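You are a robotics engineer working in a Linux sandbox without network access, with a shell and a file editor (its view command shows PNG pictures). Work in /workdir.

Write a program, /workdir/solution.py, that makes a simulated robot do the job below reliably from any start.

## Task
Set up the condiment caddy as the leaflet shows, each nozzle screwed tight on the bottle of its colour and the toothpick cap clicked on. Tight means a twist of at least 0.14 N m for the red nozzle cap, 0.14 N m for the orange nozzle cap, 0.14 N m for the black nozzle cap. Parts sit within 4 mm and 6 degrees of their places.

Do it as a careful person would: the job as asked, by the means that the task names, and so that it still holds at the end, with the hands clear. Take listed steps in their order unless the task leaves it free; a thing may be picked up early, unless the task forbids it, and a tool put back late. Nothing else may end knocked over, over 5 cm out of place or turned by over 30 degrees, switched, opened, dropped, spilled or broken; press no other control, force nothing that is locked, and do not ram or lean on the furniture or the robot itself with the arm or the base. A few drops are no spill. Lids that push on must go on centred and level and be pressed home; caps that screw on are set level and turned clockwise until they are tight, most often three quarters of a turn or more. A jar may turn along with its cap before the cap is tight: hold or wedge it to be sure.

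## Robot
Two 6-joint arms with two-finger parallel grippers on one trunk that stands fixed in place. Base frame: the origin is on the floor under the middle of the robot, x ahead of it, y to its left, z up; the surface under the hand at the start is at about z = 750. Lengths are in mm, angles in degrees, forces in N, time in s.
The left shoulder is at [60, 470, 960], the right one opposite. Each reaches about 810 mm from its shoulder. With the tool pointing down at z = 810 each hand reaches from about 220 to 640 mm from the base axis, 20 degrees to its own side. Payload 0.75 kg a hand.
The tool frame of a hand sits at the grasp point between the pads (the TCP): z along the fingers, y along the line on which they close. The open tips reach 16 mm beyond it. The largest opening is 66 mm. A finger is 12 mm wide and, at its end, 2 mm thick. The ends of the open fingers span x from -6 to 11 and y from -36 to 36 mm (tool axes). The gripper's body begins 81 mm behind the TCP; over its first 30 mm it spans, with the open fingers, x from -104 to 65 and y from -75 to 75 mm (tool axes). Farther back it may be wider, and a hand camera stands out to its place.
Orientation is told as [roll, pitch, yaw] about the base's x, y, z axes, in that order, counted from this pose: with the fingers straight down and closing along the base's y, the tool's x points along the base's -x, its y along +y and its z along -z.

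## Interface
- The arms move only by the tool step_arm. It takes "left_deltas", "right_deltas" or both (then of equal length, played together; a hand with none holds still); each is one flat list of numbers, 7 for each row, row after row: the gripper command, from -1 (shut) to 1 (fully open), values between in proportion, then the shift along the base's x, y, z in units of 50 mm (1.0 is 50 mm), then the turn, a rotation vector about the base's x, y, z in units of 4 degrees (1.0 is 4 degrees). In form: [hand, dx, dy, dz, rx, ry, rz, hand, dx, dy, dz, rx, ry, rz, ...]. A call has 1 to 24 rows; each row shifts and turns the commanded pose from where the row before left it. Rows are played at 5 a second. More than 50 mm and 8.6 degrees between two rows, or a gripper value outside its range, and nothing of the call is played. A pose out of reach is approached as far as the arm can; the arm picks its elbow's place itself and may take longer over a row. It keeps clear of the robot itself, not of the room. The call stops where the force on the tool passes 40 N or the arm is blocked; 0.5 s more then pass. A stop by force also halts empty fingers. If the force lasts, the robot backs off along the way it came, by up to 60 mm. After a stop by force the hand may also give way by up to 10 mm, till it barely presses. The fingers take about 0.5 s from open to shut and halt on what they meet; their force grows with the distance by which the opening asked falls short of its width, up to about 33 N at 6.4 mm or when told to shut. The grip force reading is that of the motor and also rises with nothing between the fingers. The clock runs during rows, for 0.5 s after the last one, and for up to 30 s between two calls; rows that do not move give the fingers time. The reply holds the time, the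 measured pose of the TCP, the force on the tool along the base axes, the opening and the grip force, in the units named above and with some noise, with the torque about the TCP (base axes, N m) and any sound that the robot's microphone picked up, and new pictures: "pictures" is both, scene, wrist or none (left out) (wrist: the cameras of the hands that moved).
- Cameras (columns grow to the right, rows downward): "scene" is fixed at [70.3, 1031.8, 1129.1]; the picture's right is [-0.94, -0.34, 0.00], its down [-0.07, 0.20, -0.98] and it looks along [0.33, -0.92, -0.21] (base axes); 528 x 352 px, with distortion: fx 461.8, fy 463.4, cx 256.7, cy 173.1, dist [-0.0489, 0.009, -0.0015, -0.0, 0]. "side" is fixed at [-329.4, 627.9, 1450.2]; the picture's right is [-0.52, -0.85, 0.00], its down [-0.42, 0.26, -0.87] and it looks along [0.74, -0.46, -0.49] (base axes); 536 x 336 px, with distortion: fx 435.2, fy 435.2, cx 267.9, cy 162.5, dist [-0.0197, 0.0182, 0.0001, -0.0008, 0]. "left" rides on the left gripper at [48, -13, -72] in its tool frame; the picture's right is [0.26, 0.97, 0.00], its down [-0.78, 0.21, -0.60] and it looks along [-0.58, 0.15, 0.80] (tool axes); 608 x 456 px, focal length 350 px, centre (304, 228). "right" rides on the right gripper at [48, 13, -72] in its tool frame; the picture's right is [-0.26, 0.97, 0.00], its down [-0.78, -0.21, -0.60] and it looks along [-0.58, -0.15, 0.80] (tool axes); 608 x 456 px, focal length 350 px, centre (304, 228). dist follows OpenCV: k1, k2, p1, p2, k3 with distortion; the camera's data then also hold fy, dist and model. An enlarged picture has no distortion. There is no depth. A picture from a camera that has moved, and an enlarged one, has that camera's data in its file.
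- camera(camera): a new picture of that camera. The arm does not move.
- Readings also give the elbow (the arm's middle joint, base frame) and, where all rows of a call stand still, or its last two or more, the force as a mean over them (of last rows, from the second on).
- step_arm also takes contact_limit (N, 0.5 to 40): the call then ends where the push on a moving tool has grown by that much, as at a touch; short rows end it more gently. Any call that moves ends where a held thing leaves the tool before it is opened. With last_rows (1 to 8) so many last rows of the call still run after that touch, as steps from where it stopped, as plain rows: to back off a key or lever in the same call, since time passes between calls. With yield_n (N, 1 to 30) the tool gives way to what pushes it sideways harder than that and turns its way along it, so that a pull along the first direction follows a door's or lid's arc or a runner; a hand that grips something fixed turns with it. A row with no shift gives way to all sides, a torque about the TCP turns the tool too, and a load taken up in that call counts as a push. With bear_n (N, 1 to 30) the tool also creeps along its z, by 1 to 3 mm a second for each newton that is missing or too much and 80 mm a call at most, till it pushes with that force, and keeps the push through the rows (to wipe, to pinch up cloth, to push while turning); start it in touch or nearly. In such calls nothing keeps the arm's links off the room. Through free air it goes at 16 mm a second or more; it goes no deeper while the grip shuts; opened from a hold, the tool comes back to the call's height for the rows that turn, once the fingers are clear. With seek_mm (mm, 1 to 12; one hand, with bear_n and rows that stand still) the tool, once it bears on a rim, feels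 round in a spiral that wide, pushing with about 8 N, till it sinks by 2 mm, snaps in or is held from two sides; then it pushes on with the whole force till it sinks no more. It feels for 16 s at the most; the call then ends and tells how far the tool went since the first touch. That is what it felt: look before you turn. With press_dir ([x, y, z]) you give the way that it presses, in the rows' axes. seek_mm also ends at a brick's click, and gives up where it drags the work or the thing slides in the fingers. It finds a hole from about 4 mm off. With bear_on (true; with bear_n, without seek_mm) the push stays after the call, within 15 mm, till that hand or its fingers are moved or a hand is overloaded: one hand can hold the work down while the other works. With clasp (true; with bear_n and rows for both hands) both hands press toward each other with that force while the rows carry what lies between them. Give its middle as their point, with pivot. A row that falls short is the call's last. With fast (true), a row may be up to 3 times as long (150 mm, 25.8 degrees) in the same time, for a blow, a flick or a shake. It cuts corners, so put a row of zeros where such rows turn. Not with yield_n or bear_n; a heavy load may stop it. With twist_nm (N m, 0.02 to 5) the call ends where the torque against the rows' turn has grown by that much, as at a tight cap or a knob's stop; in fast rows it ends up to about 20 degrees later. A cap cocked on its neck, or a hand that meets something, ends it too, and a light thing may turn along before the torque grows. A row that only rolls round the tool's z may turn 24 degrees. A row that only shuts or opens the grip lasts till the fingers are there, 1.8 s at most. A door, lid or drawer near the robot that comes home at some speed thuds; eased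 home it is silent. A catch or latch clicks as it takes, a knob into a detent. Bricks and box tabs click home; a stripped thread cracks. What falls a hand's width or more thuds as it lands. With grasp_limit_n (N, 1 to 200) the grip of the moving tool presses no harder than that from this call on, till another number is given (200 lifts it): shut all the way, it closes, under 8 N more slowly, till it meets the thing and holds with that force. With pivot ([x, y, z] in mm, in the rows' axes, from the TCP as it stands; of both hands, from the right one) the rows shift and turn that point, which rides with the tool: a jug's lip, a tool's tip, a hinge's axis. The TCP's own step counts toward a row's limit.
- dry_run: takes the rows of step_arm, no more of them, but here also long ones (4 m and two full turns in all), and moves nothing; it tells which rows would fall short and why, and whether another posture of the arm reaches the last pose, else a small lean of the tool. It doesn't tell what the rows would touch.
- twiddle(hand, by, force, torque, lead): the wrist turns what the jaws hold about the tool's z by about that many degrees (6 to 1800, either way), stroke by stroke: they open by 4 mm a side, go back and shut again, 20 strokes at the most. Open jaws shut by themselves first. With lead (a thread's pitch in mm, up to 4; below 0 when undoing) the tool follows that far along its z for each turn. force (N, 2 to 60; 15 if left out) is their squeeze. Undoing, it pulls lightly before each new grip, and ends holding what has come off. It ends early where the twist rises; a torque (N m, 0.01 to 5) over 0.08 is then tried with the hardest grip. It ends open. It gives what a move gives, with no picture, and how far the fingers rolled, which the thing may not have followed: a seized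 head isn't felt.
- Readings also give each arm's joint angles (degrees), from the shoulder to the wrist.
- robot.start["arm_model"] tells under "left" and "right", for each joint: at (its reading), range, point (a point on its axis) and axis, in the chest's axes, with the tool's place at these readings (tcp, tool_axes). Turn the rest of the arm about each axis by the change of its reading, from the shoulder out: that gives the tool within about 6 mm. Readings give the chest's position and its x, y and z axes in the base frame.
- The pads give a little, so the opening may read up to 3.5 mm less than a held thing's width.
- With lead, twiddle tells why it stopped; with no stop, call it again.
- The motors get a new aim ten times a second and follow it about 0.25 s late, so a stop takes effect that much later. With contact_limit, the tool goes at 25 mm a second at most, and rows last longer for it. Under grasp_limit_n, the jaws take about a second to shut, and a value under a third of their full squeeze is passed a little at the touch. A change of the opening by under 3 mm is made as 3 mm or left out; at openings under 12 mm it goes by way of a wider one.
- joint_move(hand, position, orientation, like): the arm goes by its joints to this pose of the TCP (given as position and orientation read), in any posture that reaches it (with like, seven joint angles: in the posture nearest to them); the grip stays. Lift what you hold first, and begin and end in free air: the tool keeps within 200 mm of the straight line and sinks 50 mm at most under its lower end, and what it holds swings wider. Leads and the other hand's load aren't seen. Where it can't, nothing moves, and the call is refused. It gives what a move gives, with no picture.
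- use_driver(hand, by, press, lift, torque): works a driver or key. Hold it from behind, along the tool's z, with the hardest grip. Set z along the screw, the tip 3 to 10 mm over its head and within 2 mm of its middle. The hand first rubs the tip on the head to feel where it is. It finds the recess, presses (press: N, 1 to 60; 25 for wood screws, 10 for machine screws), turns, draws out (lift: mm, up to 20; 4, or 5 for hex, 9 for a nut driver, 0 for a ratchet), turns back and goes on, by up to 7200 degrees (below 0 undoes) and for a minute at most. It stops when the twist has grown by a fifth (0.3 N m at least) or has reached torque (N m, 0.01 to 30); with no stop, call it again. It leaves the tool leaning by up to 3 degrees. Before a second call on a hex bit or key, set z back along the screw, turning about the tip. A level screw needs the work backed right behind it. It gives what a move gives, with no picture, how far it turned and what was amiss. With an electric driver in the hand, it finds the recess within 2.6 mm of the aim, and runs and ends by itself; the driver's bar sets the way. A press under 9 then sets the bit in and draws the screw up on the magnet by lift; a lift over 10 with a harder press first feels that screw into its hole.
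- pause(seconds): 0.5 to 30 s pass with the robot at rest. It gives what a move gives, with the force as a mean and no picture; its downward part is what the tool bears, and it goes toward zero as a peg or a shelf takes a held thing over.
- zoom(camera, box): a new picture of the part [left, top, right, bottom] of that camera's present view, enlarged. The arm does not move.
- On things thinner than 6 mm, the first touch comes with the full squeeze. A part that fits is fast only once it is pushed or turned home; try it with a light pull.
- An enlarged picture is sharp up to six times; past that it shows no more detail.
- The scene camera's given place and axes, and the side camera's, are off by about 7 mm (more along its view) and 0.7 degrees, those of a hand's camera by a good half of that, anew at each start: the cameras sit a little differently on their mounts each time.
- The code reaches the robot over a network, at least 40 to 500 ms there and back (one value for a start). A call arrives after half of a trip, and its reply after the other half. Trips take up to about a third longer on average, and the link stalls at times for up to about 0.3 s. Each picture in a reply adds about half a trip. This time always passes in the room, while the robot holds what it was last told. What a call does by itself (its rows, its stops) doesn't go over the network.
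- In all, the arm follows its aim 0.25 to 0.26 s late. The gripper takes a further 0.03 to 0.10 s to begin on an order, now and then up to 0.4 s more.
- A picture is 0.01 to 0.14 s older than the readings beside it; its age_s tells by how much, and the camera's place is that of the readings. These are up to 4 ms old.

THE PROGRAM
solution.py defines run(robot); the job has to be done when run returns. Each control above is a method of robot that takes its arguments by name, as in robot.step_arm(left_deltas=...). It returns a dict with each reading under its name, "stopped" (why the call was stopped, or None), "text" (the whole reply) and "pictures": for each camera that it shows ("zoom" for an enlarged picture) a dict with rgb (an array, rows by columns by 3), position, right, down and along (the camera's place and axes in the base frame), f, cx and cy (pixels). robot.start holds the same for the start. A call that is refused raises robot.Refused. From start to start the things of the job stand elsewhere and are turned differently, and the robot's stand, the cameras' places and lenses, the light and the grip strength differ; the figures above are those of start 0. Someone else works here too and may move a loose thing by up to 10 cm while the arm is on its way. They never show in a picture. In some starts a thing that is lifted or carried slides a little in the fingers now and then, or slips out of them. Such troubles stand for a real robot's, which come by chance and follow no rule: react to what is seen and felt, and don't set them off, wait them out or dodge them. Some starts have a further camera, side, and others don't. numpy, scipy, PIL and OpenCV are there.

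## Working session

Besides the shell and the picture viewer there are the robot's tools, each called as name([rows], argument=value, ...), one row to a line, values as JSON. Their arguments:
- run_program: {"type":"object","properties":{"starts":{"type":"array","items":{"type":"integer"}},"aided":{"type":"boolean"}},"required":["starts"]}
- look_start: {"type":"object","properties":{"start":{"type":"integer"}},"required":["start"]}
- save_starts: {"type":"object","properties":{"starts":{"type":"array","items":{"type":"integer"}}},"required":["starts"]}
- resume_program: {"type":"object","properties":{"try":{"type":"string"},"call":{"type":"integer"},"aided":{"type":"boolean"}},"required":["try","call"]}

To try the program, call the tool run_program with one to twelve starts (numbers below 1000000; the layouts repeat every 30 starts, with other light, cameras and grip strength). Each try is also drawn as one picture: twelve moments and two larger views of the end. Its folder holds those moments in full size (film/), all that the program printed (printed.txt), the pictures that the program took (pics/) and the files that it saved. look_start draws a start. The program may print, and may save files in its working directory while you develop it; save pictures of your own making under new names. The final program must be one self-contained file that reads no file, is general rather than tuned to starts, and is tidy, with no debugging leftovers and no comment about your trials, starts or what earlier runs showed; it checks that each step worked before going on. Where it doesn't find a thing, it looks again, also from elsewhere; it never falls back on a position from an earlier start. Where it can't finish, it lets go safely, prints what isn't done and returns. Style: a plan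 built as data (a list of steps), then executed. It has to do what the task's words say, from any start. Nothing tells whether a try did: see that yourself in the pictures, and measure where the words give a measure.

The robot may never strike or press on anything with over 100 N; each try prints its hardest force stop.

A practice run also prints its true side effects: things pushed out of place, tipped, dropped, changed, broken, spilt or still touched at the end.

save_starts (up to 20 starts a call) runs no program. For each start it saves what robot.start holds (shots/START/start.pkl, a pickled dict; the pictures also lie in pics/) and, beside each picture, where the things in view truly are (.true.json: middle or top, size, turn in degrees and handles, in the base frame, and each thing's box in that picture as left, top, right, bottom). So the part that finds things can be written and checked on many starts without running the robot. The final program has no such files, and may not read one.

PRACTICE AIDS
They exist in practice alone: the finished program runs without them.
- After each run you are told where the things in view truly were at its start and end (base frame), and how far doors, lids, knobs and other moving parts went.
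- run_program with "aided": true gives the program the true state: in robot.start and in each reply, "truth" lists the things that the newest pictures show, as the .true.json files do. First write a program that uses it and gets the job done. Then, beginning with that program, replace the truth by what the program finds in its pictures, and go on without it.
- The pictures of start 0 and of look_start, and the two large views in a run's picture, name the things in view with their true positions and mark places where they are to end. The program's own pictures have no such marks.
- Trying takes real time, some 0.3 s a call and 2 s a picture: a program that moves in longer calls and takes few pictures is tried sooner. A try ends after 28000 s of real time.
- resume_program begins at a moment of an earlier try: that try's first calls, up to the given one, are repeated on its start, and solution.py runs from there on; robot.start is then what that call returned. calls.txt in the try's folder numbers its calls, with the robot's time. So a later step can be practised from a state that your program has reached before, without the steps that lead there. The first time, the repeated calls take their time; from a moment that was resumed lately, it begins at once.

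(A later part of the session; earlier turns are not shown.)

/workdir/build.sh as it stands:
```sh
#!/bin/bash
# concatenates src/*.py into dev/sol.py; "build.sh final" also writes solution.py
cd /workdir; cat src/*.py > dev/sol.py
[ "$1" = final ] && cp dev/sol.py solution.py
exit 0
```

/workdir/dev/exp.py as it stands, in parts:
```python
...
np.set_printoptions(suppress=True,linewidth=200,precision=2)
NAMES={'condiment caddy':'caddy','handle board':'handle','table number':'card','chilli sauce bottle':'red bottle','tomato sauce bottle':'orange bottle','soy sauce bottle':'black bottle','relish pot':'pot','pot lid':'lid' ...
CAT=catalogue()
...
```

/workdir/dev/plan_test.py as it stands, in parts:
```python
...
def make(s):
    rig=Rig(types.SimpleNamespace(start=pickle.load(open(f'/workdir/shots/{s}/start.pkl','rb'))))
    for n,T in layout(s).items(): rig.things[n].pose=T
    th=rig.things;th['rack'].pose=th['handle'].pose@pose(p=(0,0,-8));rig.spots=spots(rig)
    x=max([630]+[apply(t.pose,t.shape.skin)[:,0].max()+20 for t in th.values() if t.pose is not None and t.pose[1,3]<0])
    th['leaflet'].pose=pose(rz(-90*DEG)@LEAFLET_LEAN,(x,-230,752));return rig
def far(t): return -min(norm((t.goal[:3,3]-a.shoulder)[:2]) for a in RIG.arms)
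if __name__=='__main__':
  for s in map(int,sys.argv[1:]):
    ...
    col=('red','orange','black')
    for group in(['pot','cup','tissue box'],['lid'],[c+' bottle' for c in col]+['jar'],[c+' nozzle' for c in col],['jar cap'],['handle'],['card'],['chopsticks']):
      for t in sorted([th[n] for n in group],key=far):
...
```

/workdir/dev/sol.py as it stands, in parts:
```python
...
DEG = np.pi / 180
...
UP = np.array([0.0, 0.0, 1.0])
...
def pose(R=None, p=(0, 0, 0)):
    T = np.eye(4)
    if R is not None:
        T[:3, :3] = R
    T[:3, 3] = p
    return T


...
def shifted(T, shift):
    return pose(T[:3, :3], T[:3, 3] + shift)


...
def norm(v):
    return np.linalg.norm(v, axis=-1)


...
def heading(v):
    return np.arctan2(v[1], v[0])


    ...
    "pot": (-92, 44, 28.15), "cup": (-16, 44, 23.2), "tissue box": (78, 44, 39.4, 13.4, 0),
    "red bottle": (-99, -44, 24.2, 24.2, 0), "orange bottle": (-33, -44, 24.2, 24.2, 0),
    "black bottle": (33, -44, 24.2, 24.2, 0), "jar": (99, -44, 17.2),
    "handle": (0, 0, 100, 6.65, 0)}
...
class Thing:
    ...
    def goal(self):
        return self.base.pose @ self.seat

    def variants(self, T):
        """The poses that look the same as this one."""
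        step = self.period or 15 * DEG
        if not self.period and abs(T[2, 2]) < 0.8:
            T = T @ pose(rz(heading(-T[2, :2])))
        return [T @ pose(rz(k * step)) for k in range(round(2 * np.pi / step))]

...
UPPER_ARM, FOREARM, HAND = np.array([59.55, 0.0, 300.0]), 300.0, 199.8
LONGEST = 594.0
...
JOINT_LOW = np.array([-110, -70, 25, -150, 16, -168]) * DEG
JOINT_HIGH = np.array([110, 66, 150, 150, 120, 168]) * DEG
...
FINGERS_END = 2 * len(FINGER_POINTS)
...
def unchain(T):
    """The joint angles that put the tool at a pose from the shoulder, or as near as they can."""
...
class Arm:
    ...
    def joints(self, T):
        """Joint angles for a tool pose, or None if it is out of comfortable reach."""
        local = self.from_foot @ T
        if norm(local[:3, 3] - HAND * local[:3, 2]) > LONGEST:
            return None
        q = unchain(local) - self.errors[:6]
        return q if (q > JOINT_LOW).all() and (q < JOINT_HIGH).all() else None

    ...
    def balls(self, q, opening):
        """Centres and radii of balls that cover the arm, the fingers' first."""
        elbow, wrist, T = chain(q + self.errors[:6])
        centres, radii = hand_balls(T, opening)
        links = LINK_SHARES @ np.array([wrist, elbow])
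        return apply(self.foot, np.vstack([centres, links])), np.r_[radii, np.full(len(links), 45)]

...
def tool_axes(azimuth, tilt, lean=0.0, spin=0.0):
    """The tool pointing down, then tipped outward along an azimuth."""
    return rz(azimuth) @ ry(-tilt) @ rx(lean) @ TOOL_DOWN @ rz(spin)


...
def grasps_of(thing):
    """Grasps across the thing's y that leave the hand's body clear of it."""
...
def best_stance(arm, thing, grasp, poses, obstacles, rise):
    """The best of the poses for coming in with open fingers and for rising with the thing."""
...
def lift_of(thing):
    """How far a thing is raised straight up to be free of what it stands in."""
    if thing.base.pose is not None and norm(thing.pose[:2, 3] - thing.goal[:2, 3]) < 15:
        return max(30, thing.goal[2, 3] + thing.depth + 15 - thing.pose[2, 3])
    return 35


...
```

View /workdir/dev/lay0.png

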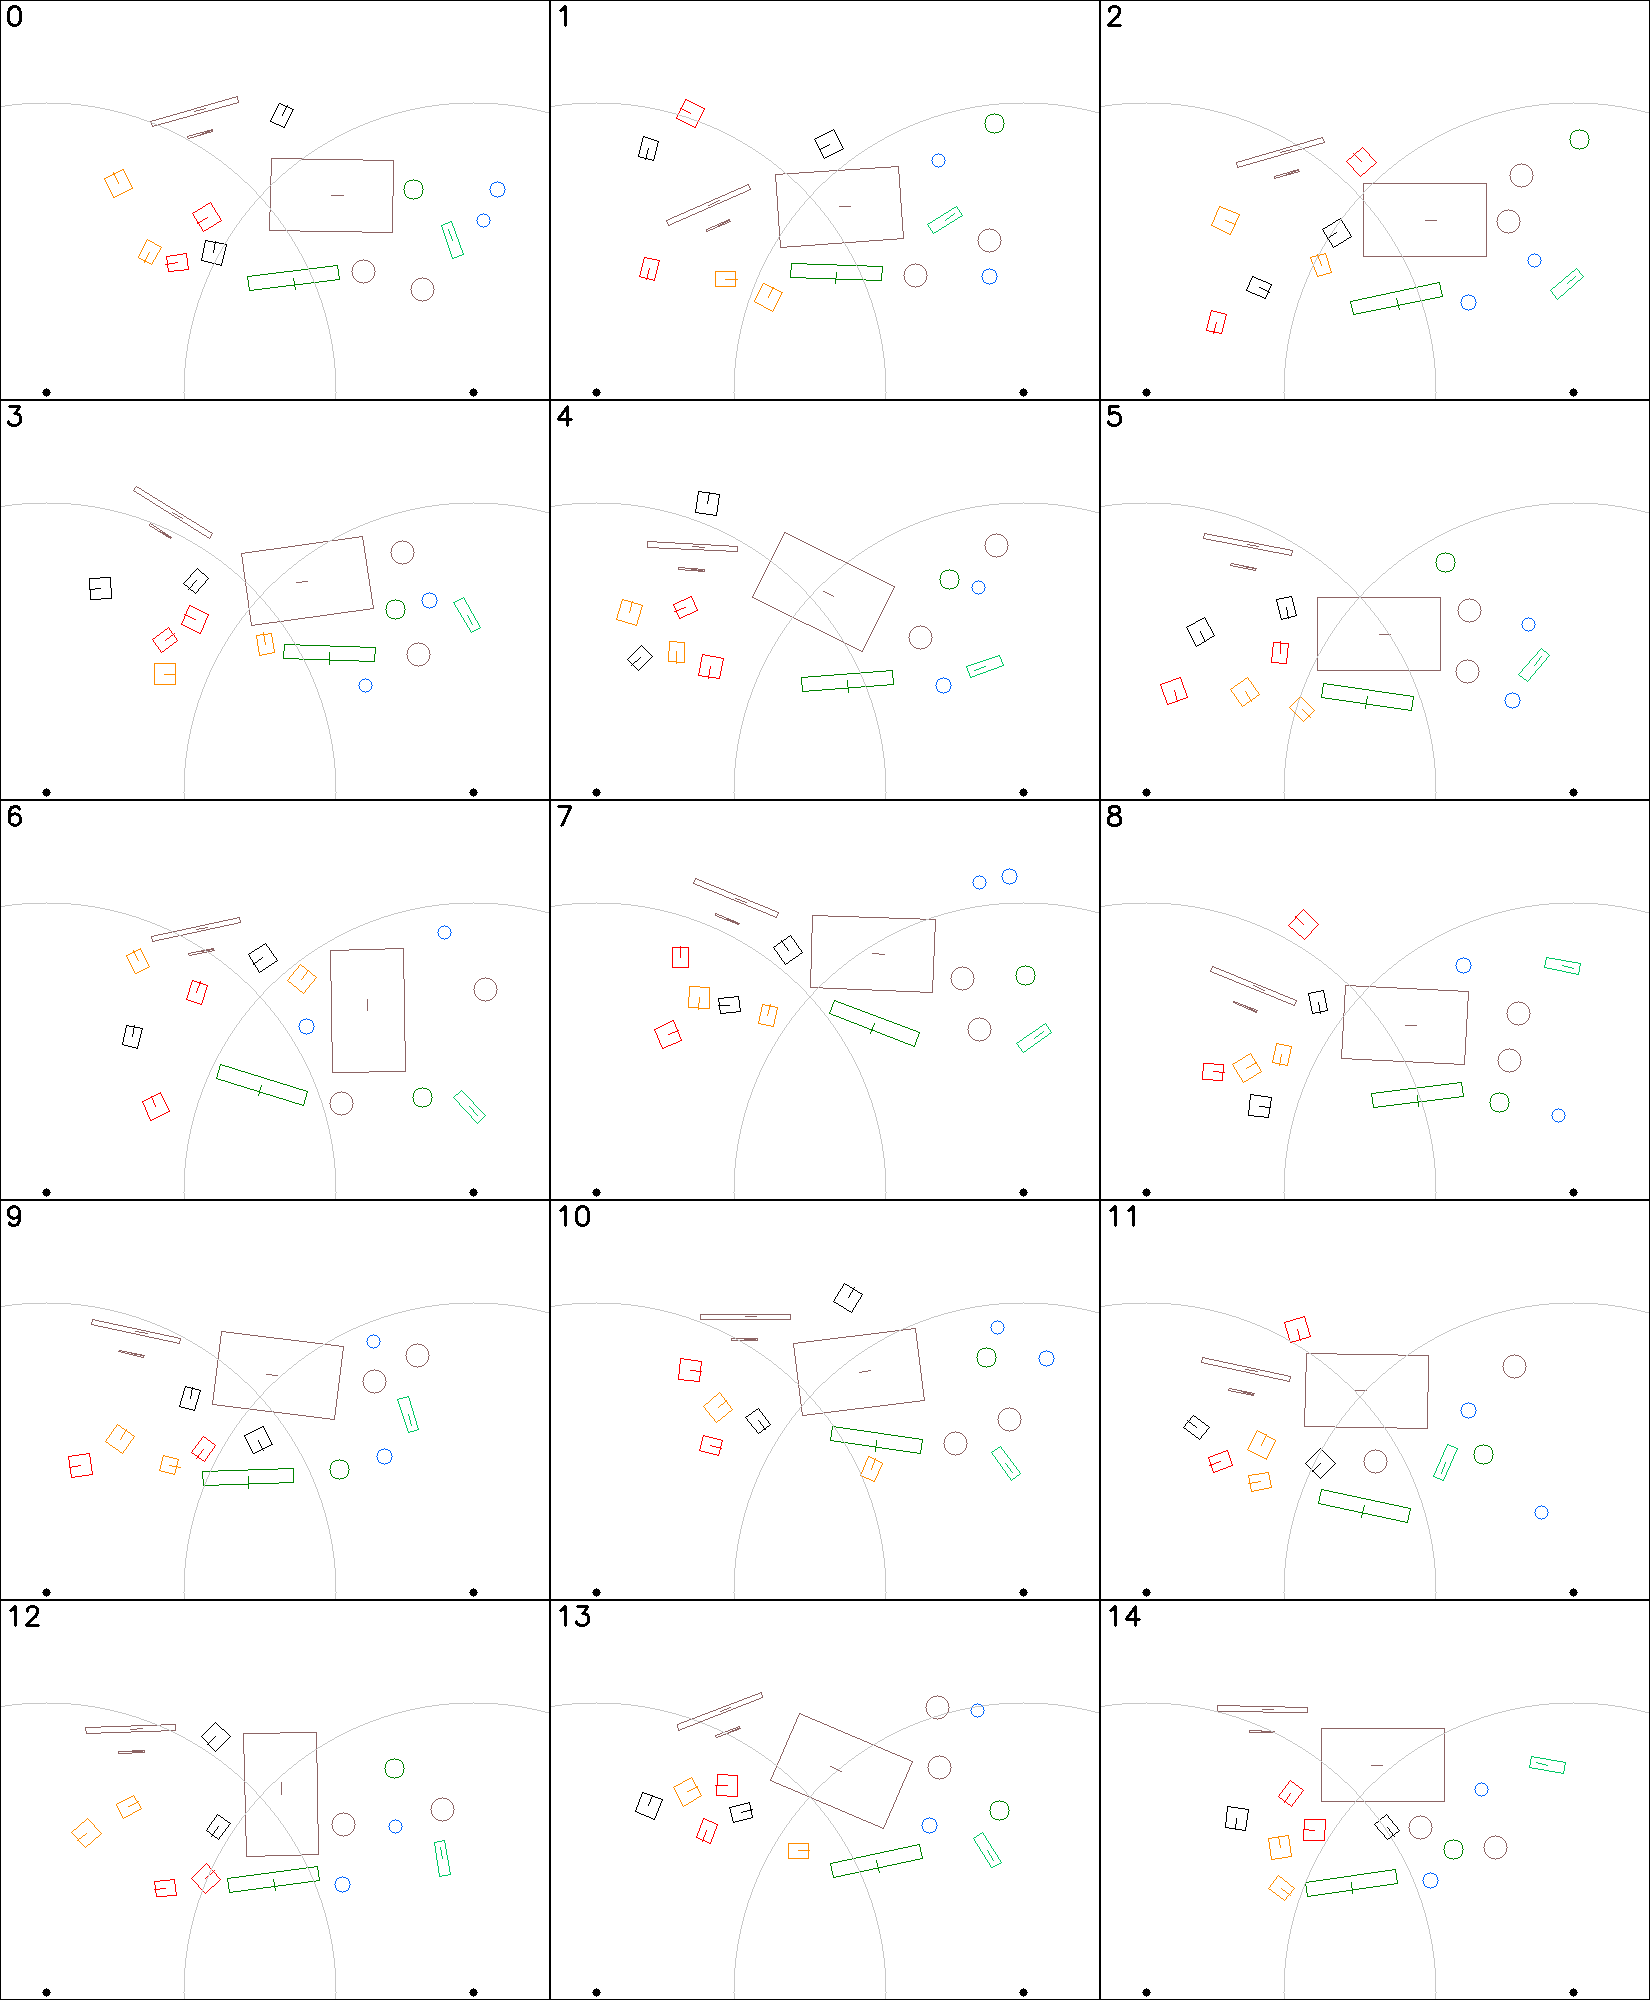

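```bash
cd /workdir; ./build.sh; cd dev; cat > pd.py <<'E'
from plan_test import *
import plan_test,collections
ORDER=['pot','cup','tissue box','lid','red bottle','orange bottle','black bottle','jar','red nozzle','orange nozzle','black nozzle','jar cap','handle','card','chopsticks']
def upto(s,name):
    rig=make(s);th=rig.things
    for n in ORDER[:ORDER.index(name)]:
        th[n].pose=th[n].goal if 'nozzle' not in n else shifted(th[n].goal,-6*UP)
    return rig
def why(rig,t,T,rise):
    obstacles=rig.obstacles(but=[t])
    for arm in rig.arms:
        c=collections.Counter();best=(-99,)
        for g in grasps_of(t):
            for P in t.variants(T):
                W=P@g.tool
                if W[2,2]>=-.1: c['up']+=1;continue
                q=arm.joints(W)
                if q is None:
                    loc=arm.from_foot@W
                    if norm(loc[:3,3]-HAND*loc[:3,2])>LONGEST:c['far']+=1
                    else:
                        q=unchain(loc);c['J%d'%(1+np.argmax((q<JOINT_LOW)|(q>JOINT_HIGH)))]+=1
                    continue
                gaps=obstacles.gaps(*arm.balls(q,t.width+9));f,b=gaps[:FINGERS_END].min(),gaps[FINGERS_END:].min()
                best=max(best,(round(min(f,b),1),round(f,1),round(b,1),round(g.tilt/DEG),gaps.argmin()-FINGERS_END))
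                if f<2:c['fing']+=1
                elif b<3:c['body']+=1
                elif best_stance(arm,t,g,[P],obstacles,rise) is None:c['way']+=1
                else:c['OK']+=1
        print('  ',arm.name,'%d'%norm((T[:3,3]-arm.shoulder)[:2]),dict(c),best)
if __name__=='__main__':
  name=sys.argv[1]
  for s in map(int,sys.argv[2:]):
    rig=upto(s,name);t=rig.things[name];print(s,name,len(grasps_of(t)));why(rig,t,t.pose,lift_of(t));print('  goal');why(rig,t,t.goal,t.depth+30)
E
export OMP_NUM_THREADS=1; python3 pd.py handle 0 5 7; python3 pd.py chopsticks 0 5 7;python3 pd.py card 0 3; python3 pd.py 'jar cap' 3 7
```

```text
0 handle 39
   left 698 {'far': 67, 'J2': 1, 'OK': 8, 'way': 2} (np.float64(41.7), np.float64(41.7), np.float64(97.5), 40, np.int64(-75))
   right 871 {'far': 78} (-99,)
  goal
   left 763 {'far': 76, 'J2': 2} (-99,)
   right 534 {'fing': 54, 'far': 24} (np.float64(1.4), np.float64(1.4), np.float64(18.0), 0, np.int64(-19))
5 handle 39
   left 589 {'far': 42, 'J2': 3, 'OK': 13, 'way': 20} (np.float64(41.6), np.float64(41.6), np.float64(99.3), 30, np.int64(-77))
   right 901 {'far': 78} (-99,)
  goal
   left 619 {'far': 46, 'fing': 32} (np.float64(-2.0), np.float64(-2.0), np.float64(9.0), 20, np.int64(-49))
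   right 552 {'fing': 46, 'far': 32} (np.float64(1.4), np.float64(1.4), np.float64(18.0), 0, np.int64(-19))
7 handle 39
   left 717 {'far': 78} (-99,)
   right 906 {'far': 78} (-99,)
  goal
   left 803 {'far': 78} (-99,)
   right 622 {'fing': 28, 'far': 50} (np.float64(0.2), np.float64(0.2), np.float64(38.5), -40, np.int64(-59))
0 chopsticks 94
   left 695 {'far': 106, 'up': 296, 'J2': 20, 'fing': 122, 'J4': 12, 'body': 5, 'J6': 3} (np.float64(1.0), np.float64(1.0), np.float64(44.3), -90, np.int64(-160))
   right 397 {'fing': 129, 'up': 296, 'J4': 10, 'J2': 18, 'far': 110, 'body': 1} (np.float64(1.0), np.float64(1.0), np.float64(44.3), -90, np.int64(-160))
  goal
   left 777 {'up': 240, 'far': 324} (-99,)
   right 579 {'up': 240, 'fing': 73, 'far': 168, 'J4': 20, 'J5': 12, 'J6': 7, 'OK': 22, 'way': 21, 'body': 1} (np.float64(22.1), np.float64(22.1), np.float64(68.4), 10, np.int64(-143))
5 chopsticks 94
   left 617 {'far': 63, 'up': 296, 'J2': 20, 'fing': 161, 'J4': 22, 'J6': 2} (np.float64(-1.7), np.float64(-1.7), np.float64(5.3), -40, np.int64(-103))
   right 406 {'J5': 6, 'fing': 108, 'up': 296, 'J2': 18, 'far': 134, 'body': 1, 'J4': 1} (np.float64(-1.2), np.float64(0.6), np.float64(-1.2), -130, np.int64(1))
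  goal
   left 632 {'up': 240, 'far': 232, 'body': 3, 'fing': 49, 'OK': 30, 'way': 10} (np.float64(20.2), np.float64(20.2), np.float64(65.5), -20, np.int64(-135))
   right 592 {'up': 240, 'fing': 93, 'far': 182, 'J2': 6, 'OK': 23, 'way': 18, 'body': 2} (np.float64(23.8), np.float64(23.8), np.float64(71.2), -10, np.int64(-61))
7 chopsticks 94
   left 780 {'far': 210, 'up': 296, 'J2': 24, 'fing': 26, 'J4': 8} (np.float64(-18.2), np.float64(-11.6), np.float64(-18.2), 90, np.int64(14))
   right 411 {'fing': 115, 'up': 296, 'J2': 18, 'far': 132, 'body': 1, 'J4': 2} (np.float64(1.0), np.float64(1.0), np.float64(12.4), -90, np.int64(-160))
  goal
   left 823 {'up': 240, 'far': 324} (-99,)
   right 667 {'up': 240, 'J2': 8, 'far': 258, 'J4': 18, 'fing': 18, 'J5': 10, 'J6': 7, 'way': 3, 'OK': 2} (np.float64(19.0), np.float64(19.0), np.float64(46.7), 30, np.int64(-131))
0 card 45
   left 662 {'far': 62, 'body': 3, 'OK': 23, 'way': 2} (np.float64(29.9), np.float64(29.9), np.float64(41.6), -50, np.int64(-79))
   right 827 {'far': 90} (-99,)
  goal
   left 763 {'far': 90} (-99,)
   right 534 {'OK': 50, 'far': 34, 'way': 6} (np.float64(27.5), np.float64(27.5), np.float64(65.8), 0, np.int64(-51))
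3 card 45
   left 627 {'far': 90} (-99,)
   right 897 {'far': 90} (-99,)
  goal
   left 738 {'OK': 6, 'far': 84} (np.float64(14.4), np.float64(14.4), np.float64(46.1), -60, np.int64(-47))
   right 591 {'far': 50, 'body': 5, 'OK': 29, 'way': 6} (np.float64(25.1), np.float64(25.1), np.float64(61.5), 10, np.int64(-51))
3 jar cap 30
   left 941 {'far': 720} (-99,)
   right 433 {'fing': 526, 'J4': 28, 'J2': 38, 'far': 54, 'J5': 16, 'J6': 36, 'OK': 22} (np.float64(2.0), np.float64(2.0), np.float64(79.0), 0, np.int64(-160))
  goal
   left 682 {'body': 6, 'J4': 8, 'fing': 11, 'J2': 14, 'far': 594, 'OK': 69, 'J5': 16, 'J6': 2} (np.float64(7.9), np.float64(7.9), np.float64(26.3), 70, np.int64(-150))
   right 682 {'far': 596, 'J2': 12, 'fing': 85, 'J4': 8, 'J5': 16, 'J6': 2, 'body': 1} (np.float64(0.3), np.float64(0.3), np.float64(14.0), -60, np.int64(-121))
7 jar cap 30
   left 1144 {'far': 720} (-99,)
   right 696 {'far': 626, 'J2': 36, 'J4': 8, 'fing': 34, 'J5': 16} (np.float64(0.1), np.float64(0.1), np.float64(17.2), -40, np.int64(-160))
  goal
   left 852 {'far': 720} (-99,)
   right 533 {'body': 45, 'J2': 8, 'far': 216, 'fing': 224, 'J4': 16, 'OK': 179, 'way': 9, 'J5': 12, 'J6': 11} (np.float64(7.9), np.float64(7.9), np.float64(39.7), 70, np.int64(-70))
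```

```bash
cd /workdir/dev; cat > need.py <<'E'
from pd import *
rig=make(0);print({k:v for k,v in rig.robot.start['arm_model']['left'].items() if k in('range',)})
def need(arm,t,T,grips):
    best=1e9
    for (x,z),tilt in itertools.product(grips,range(-80,81,10)):
        W=T@pose(tool_axes(0,tilt*DEG),(x,0,z))@pose(p=(0,0,-4));best=min(best,norm(W[:3,3]-HAND*W[:3,2]-arm.shoulder))
    return best-594
def far(arm,p): return norm((p-arm.shoulder)[:2])
for s in range(30):
    rig=make(s);th=rig.things;out='%2d cad %d,%d,%4d '%(s,*th['caddy'].pose[:2,3],heading(th['caddy'].pose[:3,0])/DEG)
    for n in ['tissue box','handle','card']:
        t=th[n];out+='| %s '%n[:4]+' '.join('%4d'%min(need(a,t,t.pose,t.grips) for a in rig.arms) for _ in[0])+' ->'+' '.join('%4d'%need(a,t,t.goal,t.grips) for a in rig.arms);t.pose=t.goal
    out+=' | pick far '+' '.join('%s%d'%(n[0]+n.split()[-1][0].upper(),d) for n in ORDER if n not in('tissue box','handle','card') for d in[min(far(a,th[n].middle) for a in rig.arms)] if d>640)
    out+=' | goal '+' '.join('%d'%min(far(a,th[n].goal[:3,3]) for a in rig.arms) for n in['pot','cup','red bottle','orange bottle','black bottle','jar'])
    print(out)
E
python3 need.py
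```

```text
{'range': [[-175.0, 175.0], [-104.0, 70.0], [0.0, 0.0], [2.0, 178.0], [-175.0, 175.0], [-105.0, 126.0], [-175.0, 175.0]]}
 0 cad 494,-158, -91 | tiss -431 ->  99 -116| hand  -32 ->  -8 -156| card  -58 ->   6 -153 | pick far bN741 | goal 626 579 568 521 479 443
 1 cad 469,-65, -86 | tiss -180 ->   7 -100| hand -273 ->-101 -134| card -290 -> -87 -129 | pick far rB647 bB694 | goal 626 619 566 566 520 479
 2 cad 440,-143, -90 | tiss -403 ->  50 -163| hand -124 -> -61 -202| card -150 -> -45 -198 | pick far rB689 | goal 596 545 542 492 446 405
 3 cad 525,-104,  98 | tiss -349 ->-105  -91| hand   74 -> -46  -77| card   27 -> -30  -76 | pick far  | goal 510 545 589 615 646 682
 4 cad 502,-30,-116 | tiss -301 ->  82 -195| hand  -42 ->  23 -188| card  -92 ->  23 -169 | pick far bB681 | goal 680 654 593 614 578 515
 5 cad 409,-42, -90 | tiss -346 -> -41 -168| hand  -15 ->-149 -194| card  -65 ->-137 -186 | pick far  | goal 575 592 513 552 499 448
 6 cad 460,-237,   1 | tiss -471 -> 127 -202| hand  -54 -> 136 -310| card  -82 -> 140 -300 | pick far bB694 | goal 412 472 355 413 473 534
 7 cad 586,-138, -92 | tiss -323 -> 156  -28| hand   97 ->  55  -66| card   73 ->  67  -62 | pick far bB680 jJ688 jC696 | goal 712 667 650 606 567 533
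 8 cad 429,-99, -93 | tiss -108 ->  18 -181| hand  -79 -> -88 -211| card -131 -> -75 -204 | pick far rB683 | goal 621 564 572 521 469 421
 9 cad 538,-39,  83 | tiss -367 -> -69  -70| hand   11 -> -16 -103| card  -39 -> -10  -93 | pick far  | goal 546 603 605 649 697 676
10 cad 545,-108, -83 | tiss -434 ->  85  -22| hand   20 -> -25  -63| card  -19 ->  -9  -61 | pick far bB755 | goal 691 651 625 585 550 521
11 cad 504,-15,  89 | tiss -222 ->-136  -75| hand  -67 -> -81 -102| card -118 -> -72  -93 | pick far rB667 | goal 539 594 602 644 666 624
12 cad 497,-47,   1 | tiss -469 -> -23  -32| hand  -20 -> -34 -128| card  -69 -> -28 -120 | pick far bB675 | goal 578 628 507 554 604 658
13 cad 547,-69,  67 | tiss -433 ->  23  -94| hand  -56 ->  69 -160| card  -80 ->  71 -144 | pick far pP656 | goal 529 597 569 624 681 732
14 cad 561,-50,  90 | tiss -113 -> -75  -47| hand   34 -> -18  -59| card  -11 ->  -8  -53 | pick far  | goal 562 609 632 668 708 688
15 cad 453,32,   2 | tiss -326 ->-111   11| hand -151 ->-119  -74| card -174 ->-114  -69 | pick far rB677 | goal 497 544 542 582 627 675
16 cad 463,-61,  90 | tiss -288 ->-153 -133| hand   41 -> -95 -154| card   -8 -> -83 -147 | pick far lL692 | goal 478 532 544 584 628 621
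17 cad 487,-179,-111 | tiss -401 -> 157 -220| hand  -84 ->  73 -243| card -119 ->  79 -234 | pick far  | goal 617 555 580 521 464 410
18 cad 409,-12, -93 | tiss -111 -> -54 -172| hand -100 ->-156 -190| card -147 ->-146 -178 | pick far cC685 rB641 | goal 558 612 491 542 524 469
19 cad 431,-105, -93 | tiss -345 ->  24 -180| hand -147 -> -83 -211| card -145 -> -70 -204 | pick far  | goal 618 562 572 517 466 419
20 cad 513,-91, -80 | tiss -391 ->  43  -36| hand -102 -> -69  -77| card -107 -> -52  -76 | pick far oB738 | goal 666 636 611 571 536 507
21 cad 542,-5, -99 | tiss -370 ->  60  -76| hand  -34 -> -20  -93| card  -84 -> -15  -80 | pick far bB687 | goal 666 704 585 621 617 564
22 cad 490,-93, -90 | tiss -255 ->  50 -106| hand   -1 -> -55 -140| card  -51 -> -42 -135 | pick far bB726 | goal 666 615 603 563 517 475
23 cad 399,-113, -87 | tiss -326 ->  -4 -184| hand -202 ->-119 -220| card -192 ->-102 -216 | pick far rB684 | goal 588 535 538 486 437 394
24 cad 502,-17, -86 | tiss -365 ->   3  -54| hand  -37 ->-100  -85| card  -57 -> -88  -79 | pick far  | goal 619 673 553 604 577 535
25 cad 444,-93, -89 | tiss -478 ->  15 -145| hand  -65 -> -94 -179| card -109 -> -80 -174 | pick far pP697 oB703 | goal 634 581 574 531 483 440
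26 cad 476,-74, -89 | tiss -380 ->  25 -110| hand   -8 -> -81 -143| card  -58 -> -68 -137 | pick far  | goal 643 617 579 566 519 476
27 cad 429,-59,  94 | tiss -321 ->-194 -153| hand -210 ->-136 -169| card -235 ->-122 -163 | pick far  | goal 457 509 524 563 606 589
28 cad 408,-134, -77 | tiss -515 ->  -2 -135| hand -143 ->-121 -178| card -188 ->-101 -178 | pick far  | goal 571 529 508 465 428 399
29 cad 428,-158, -83 | tiss -341 ->  39 -145| hand   -6 -> -77 -188| card  -42 -> -58 -187 | pick far bB682 | goal 572 528 511 466 427 395
```

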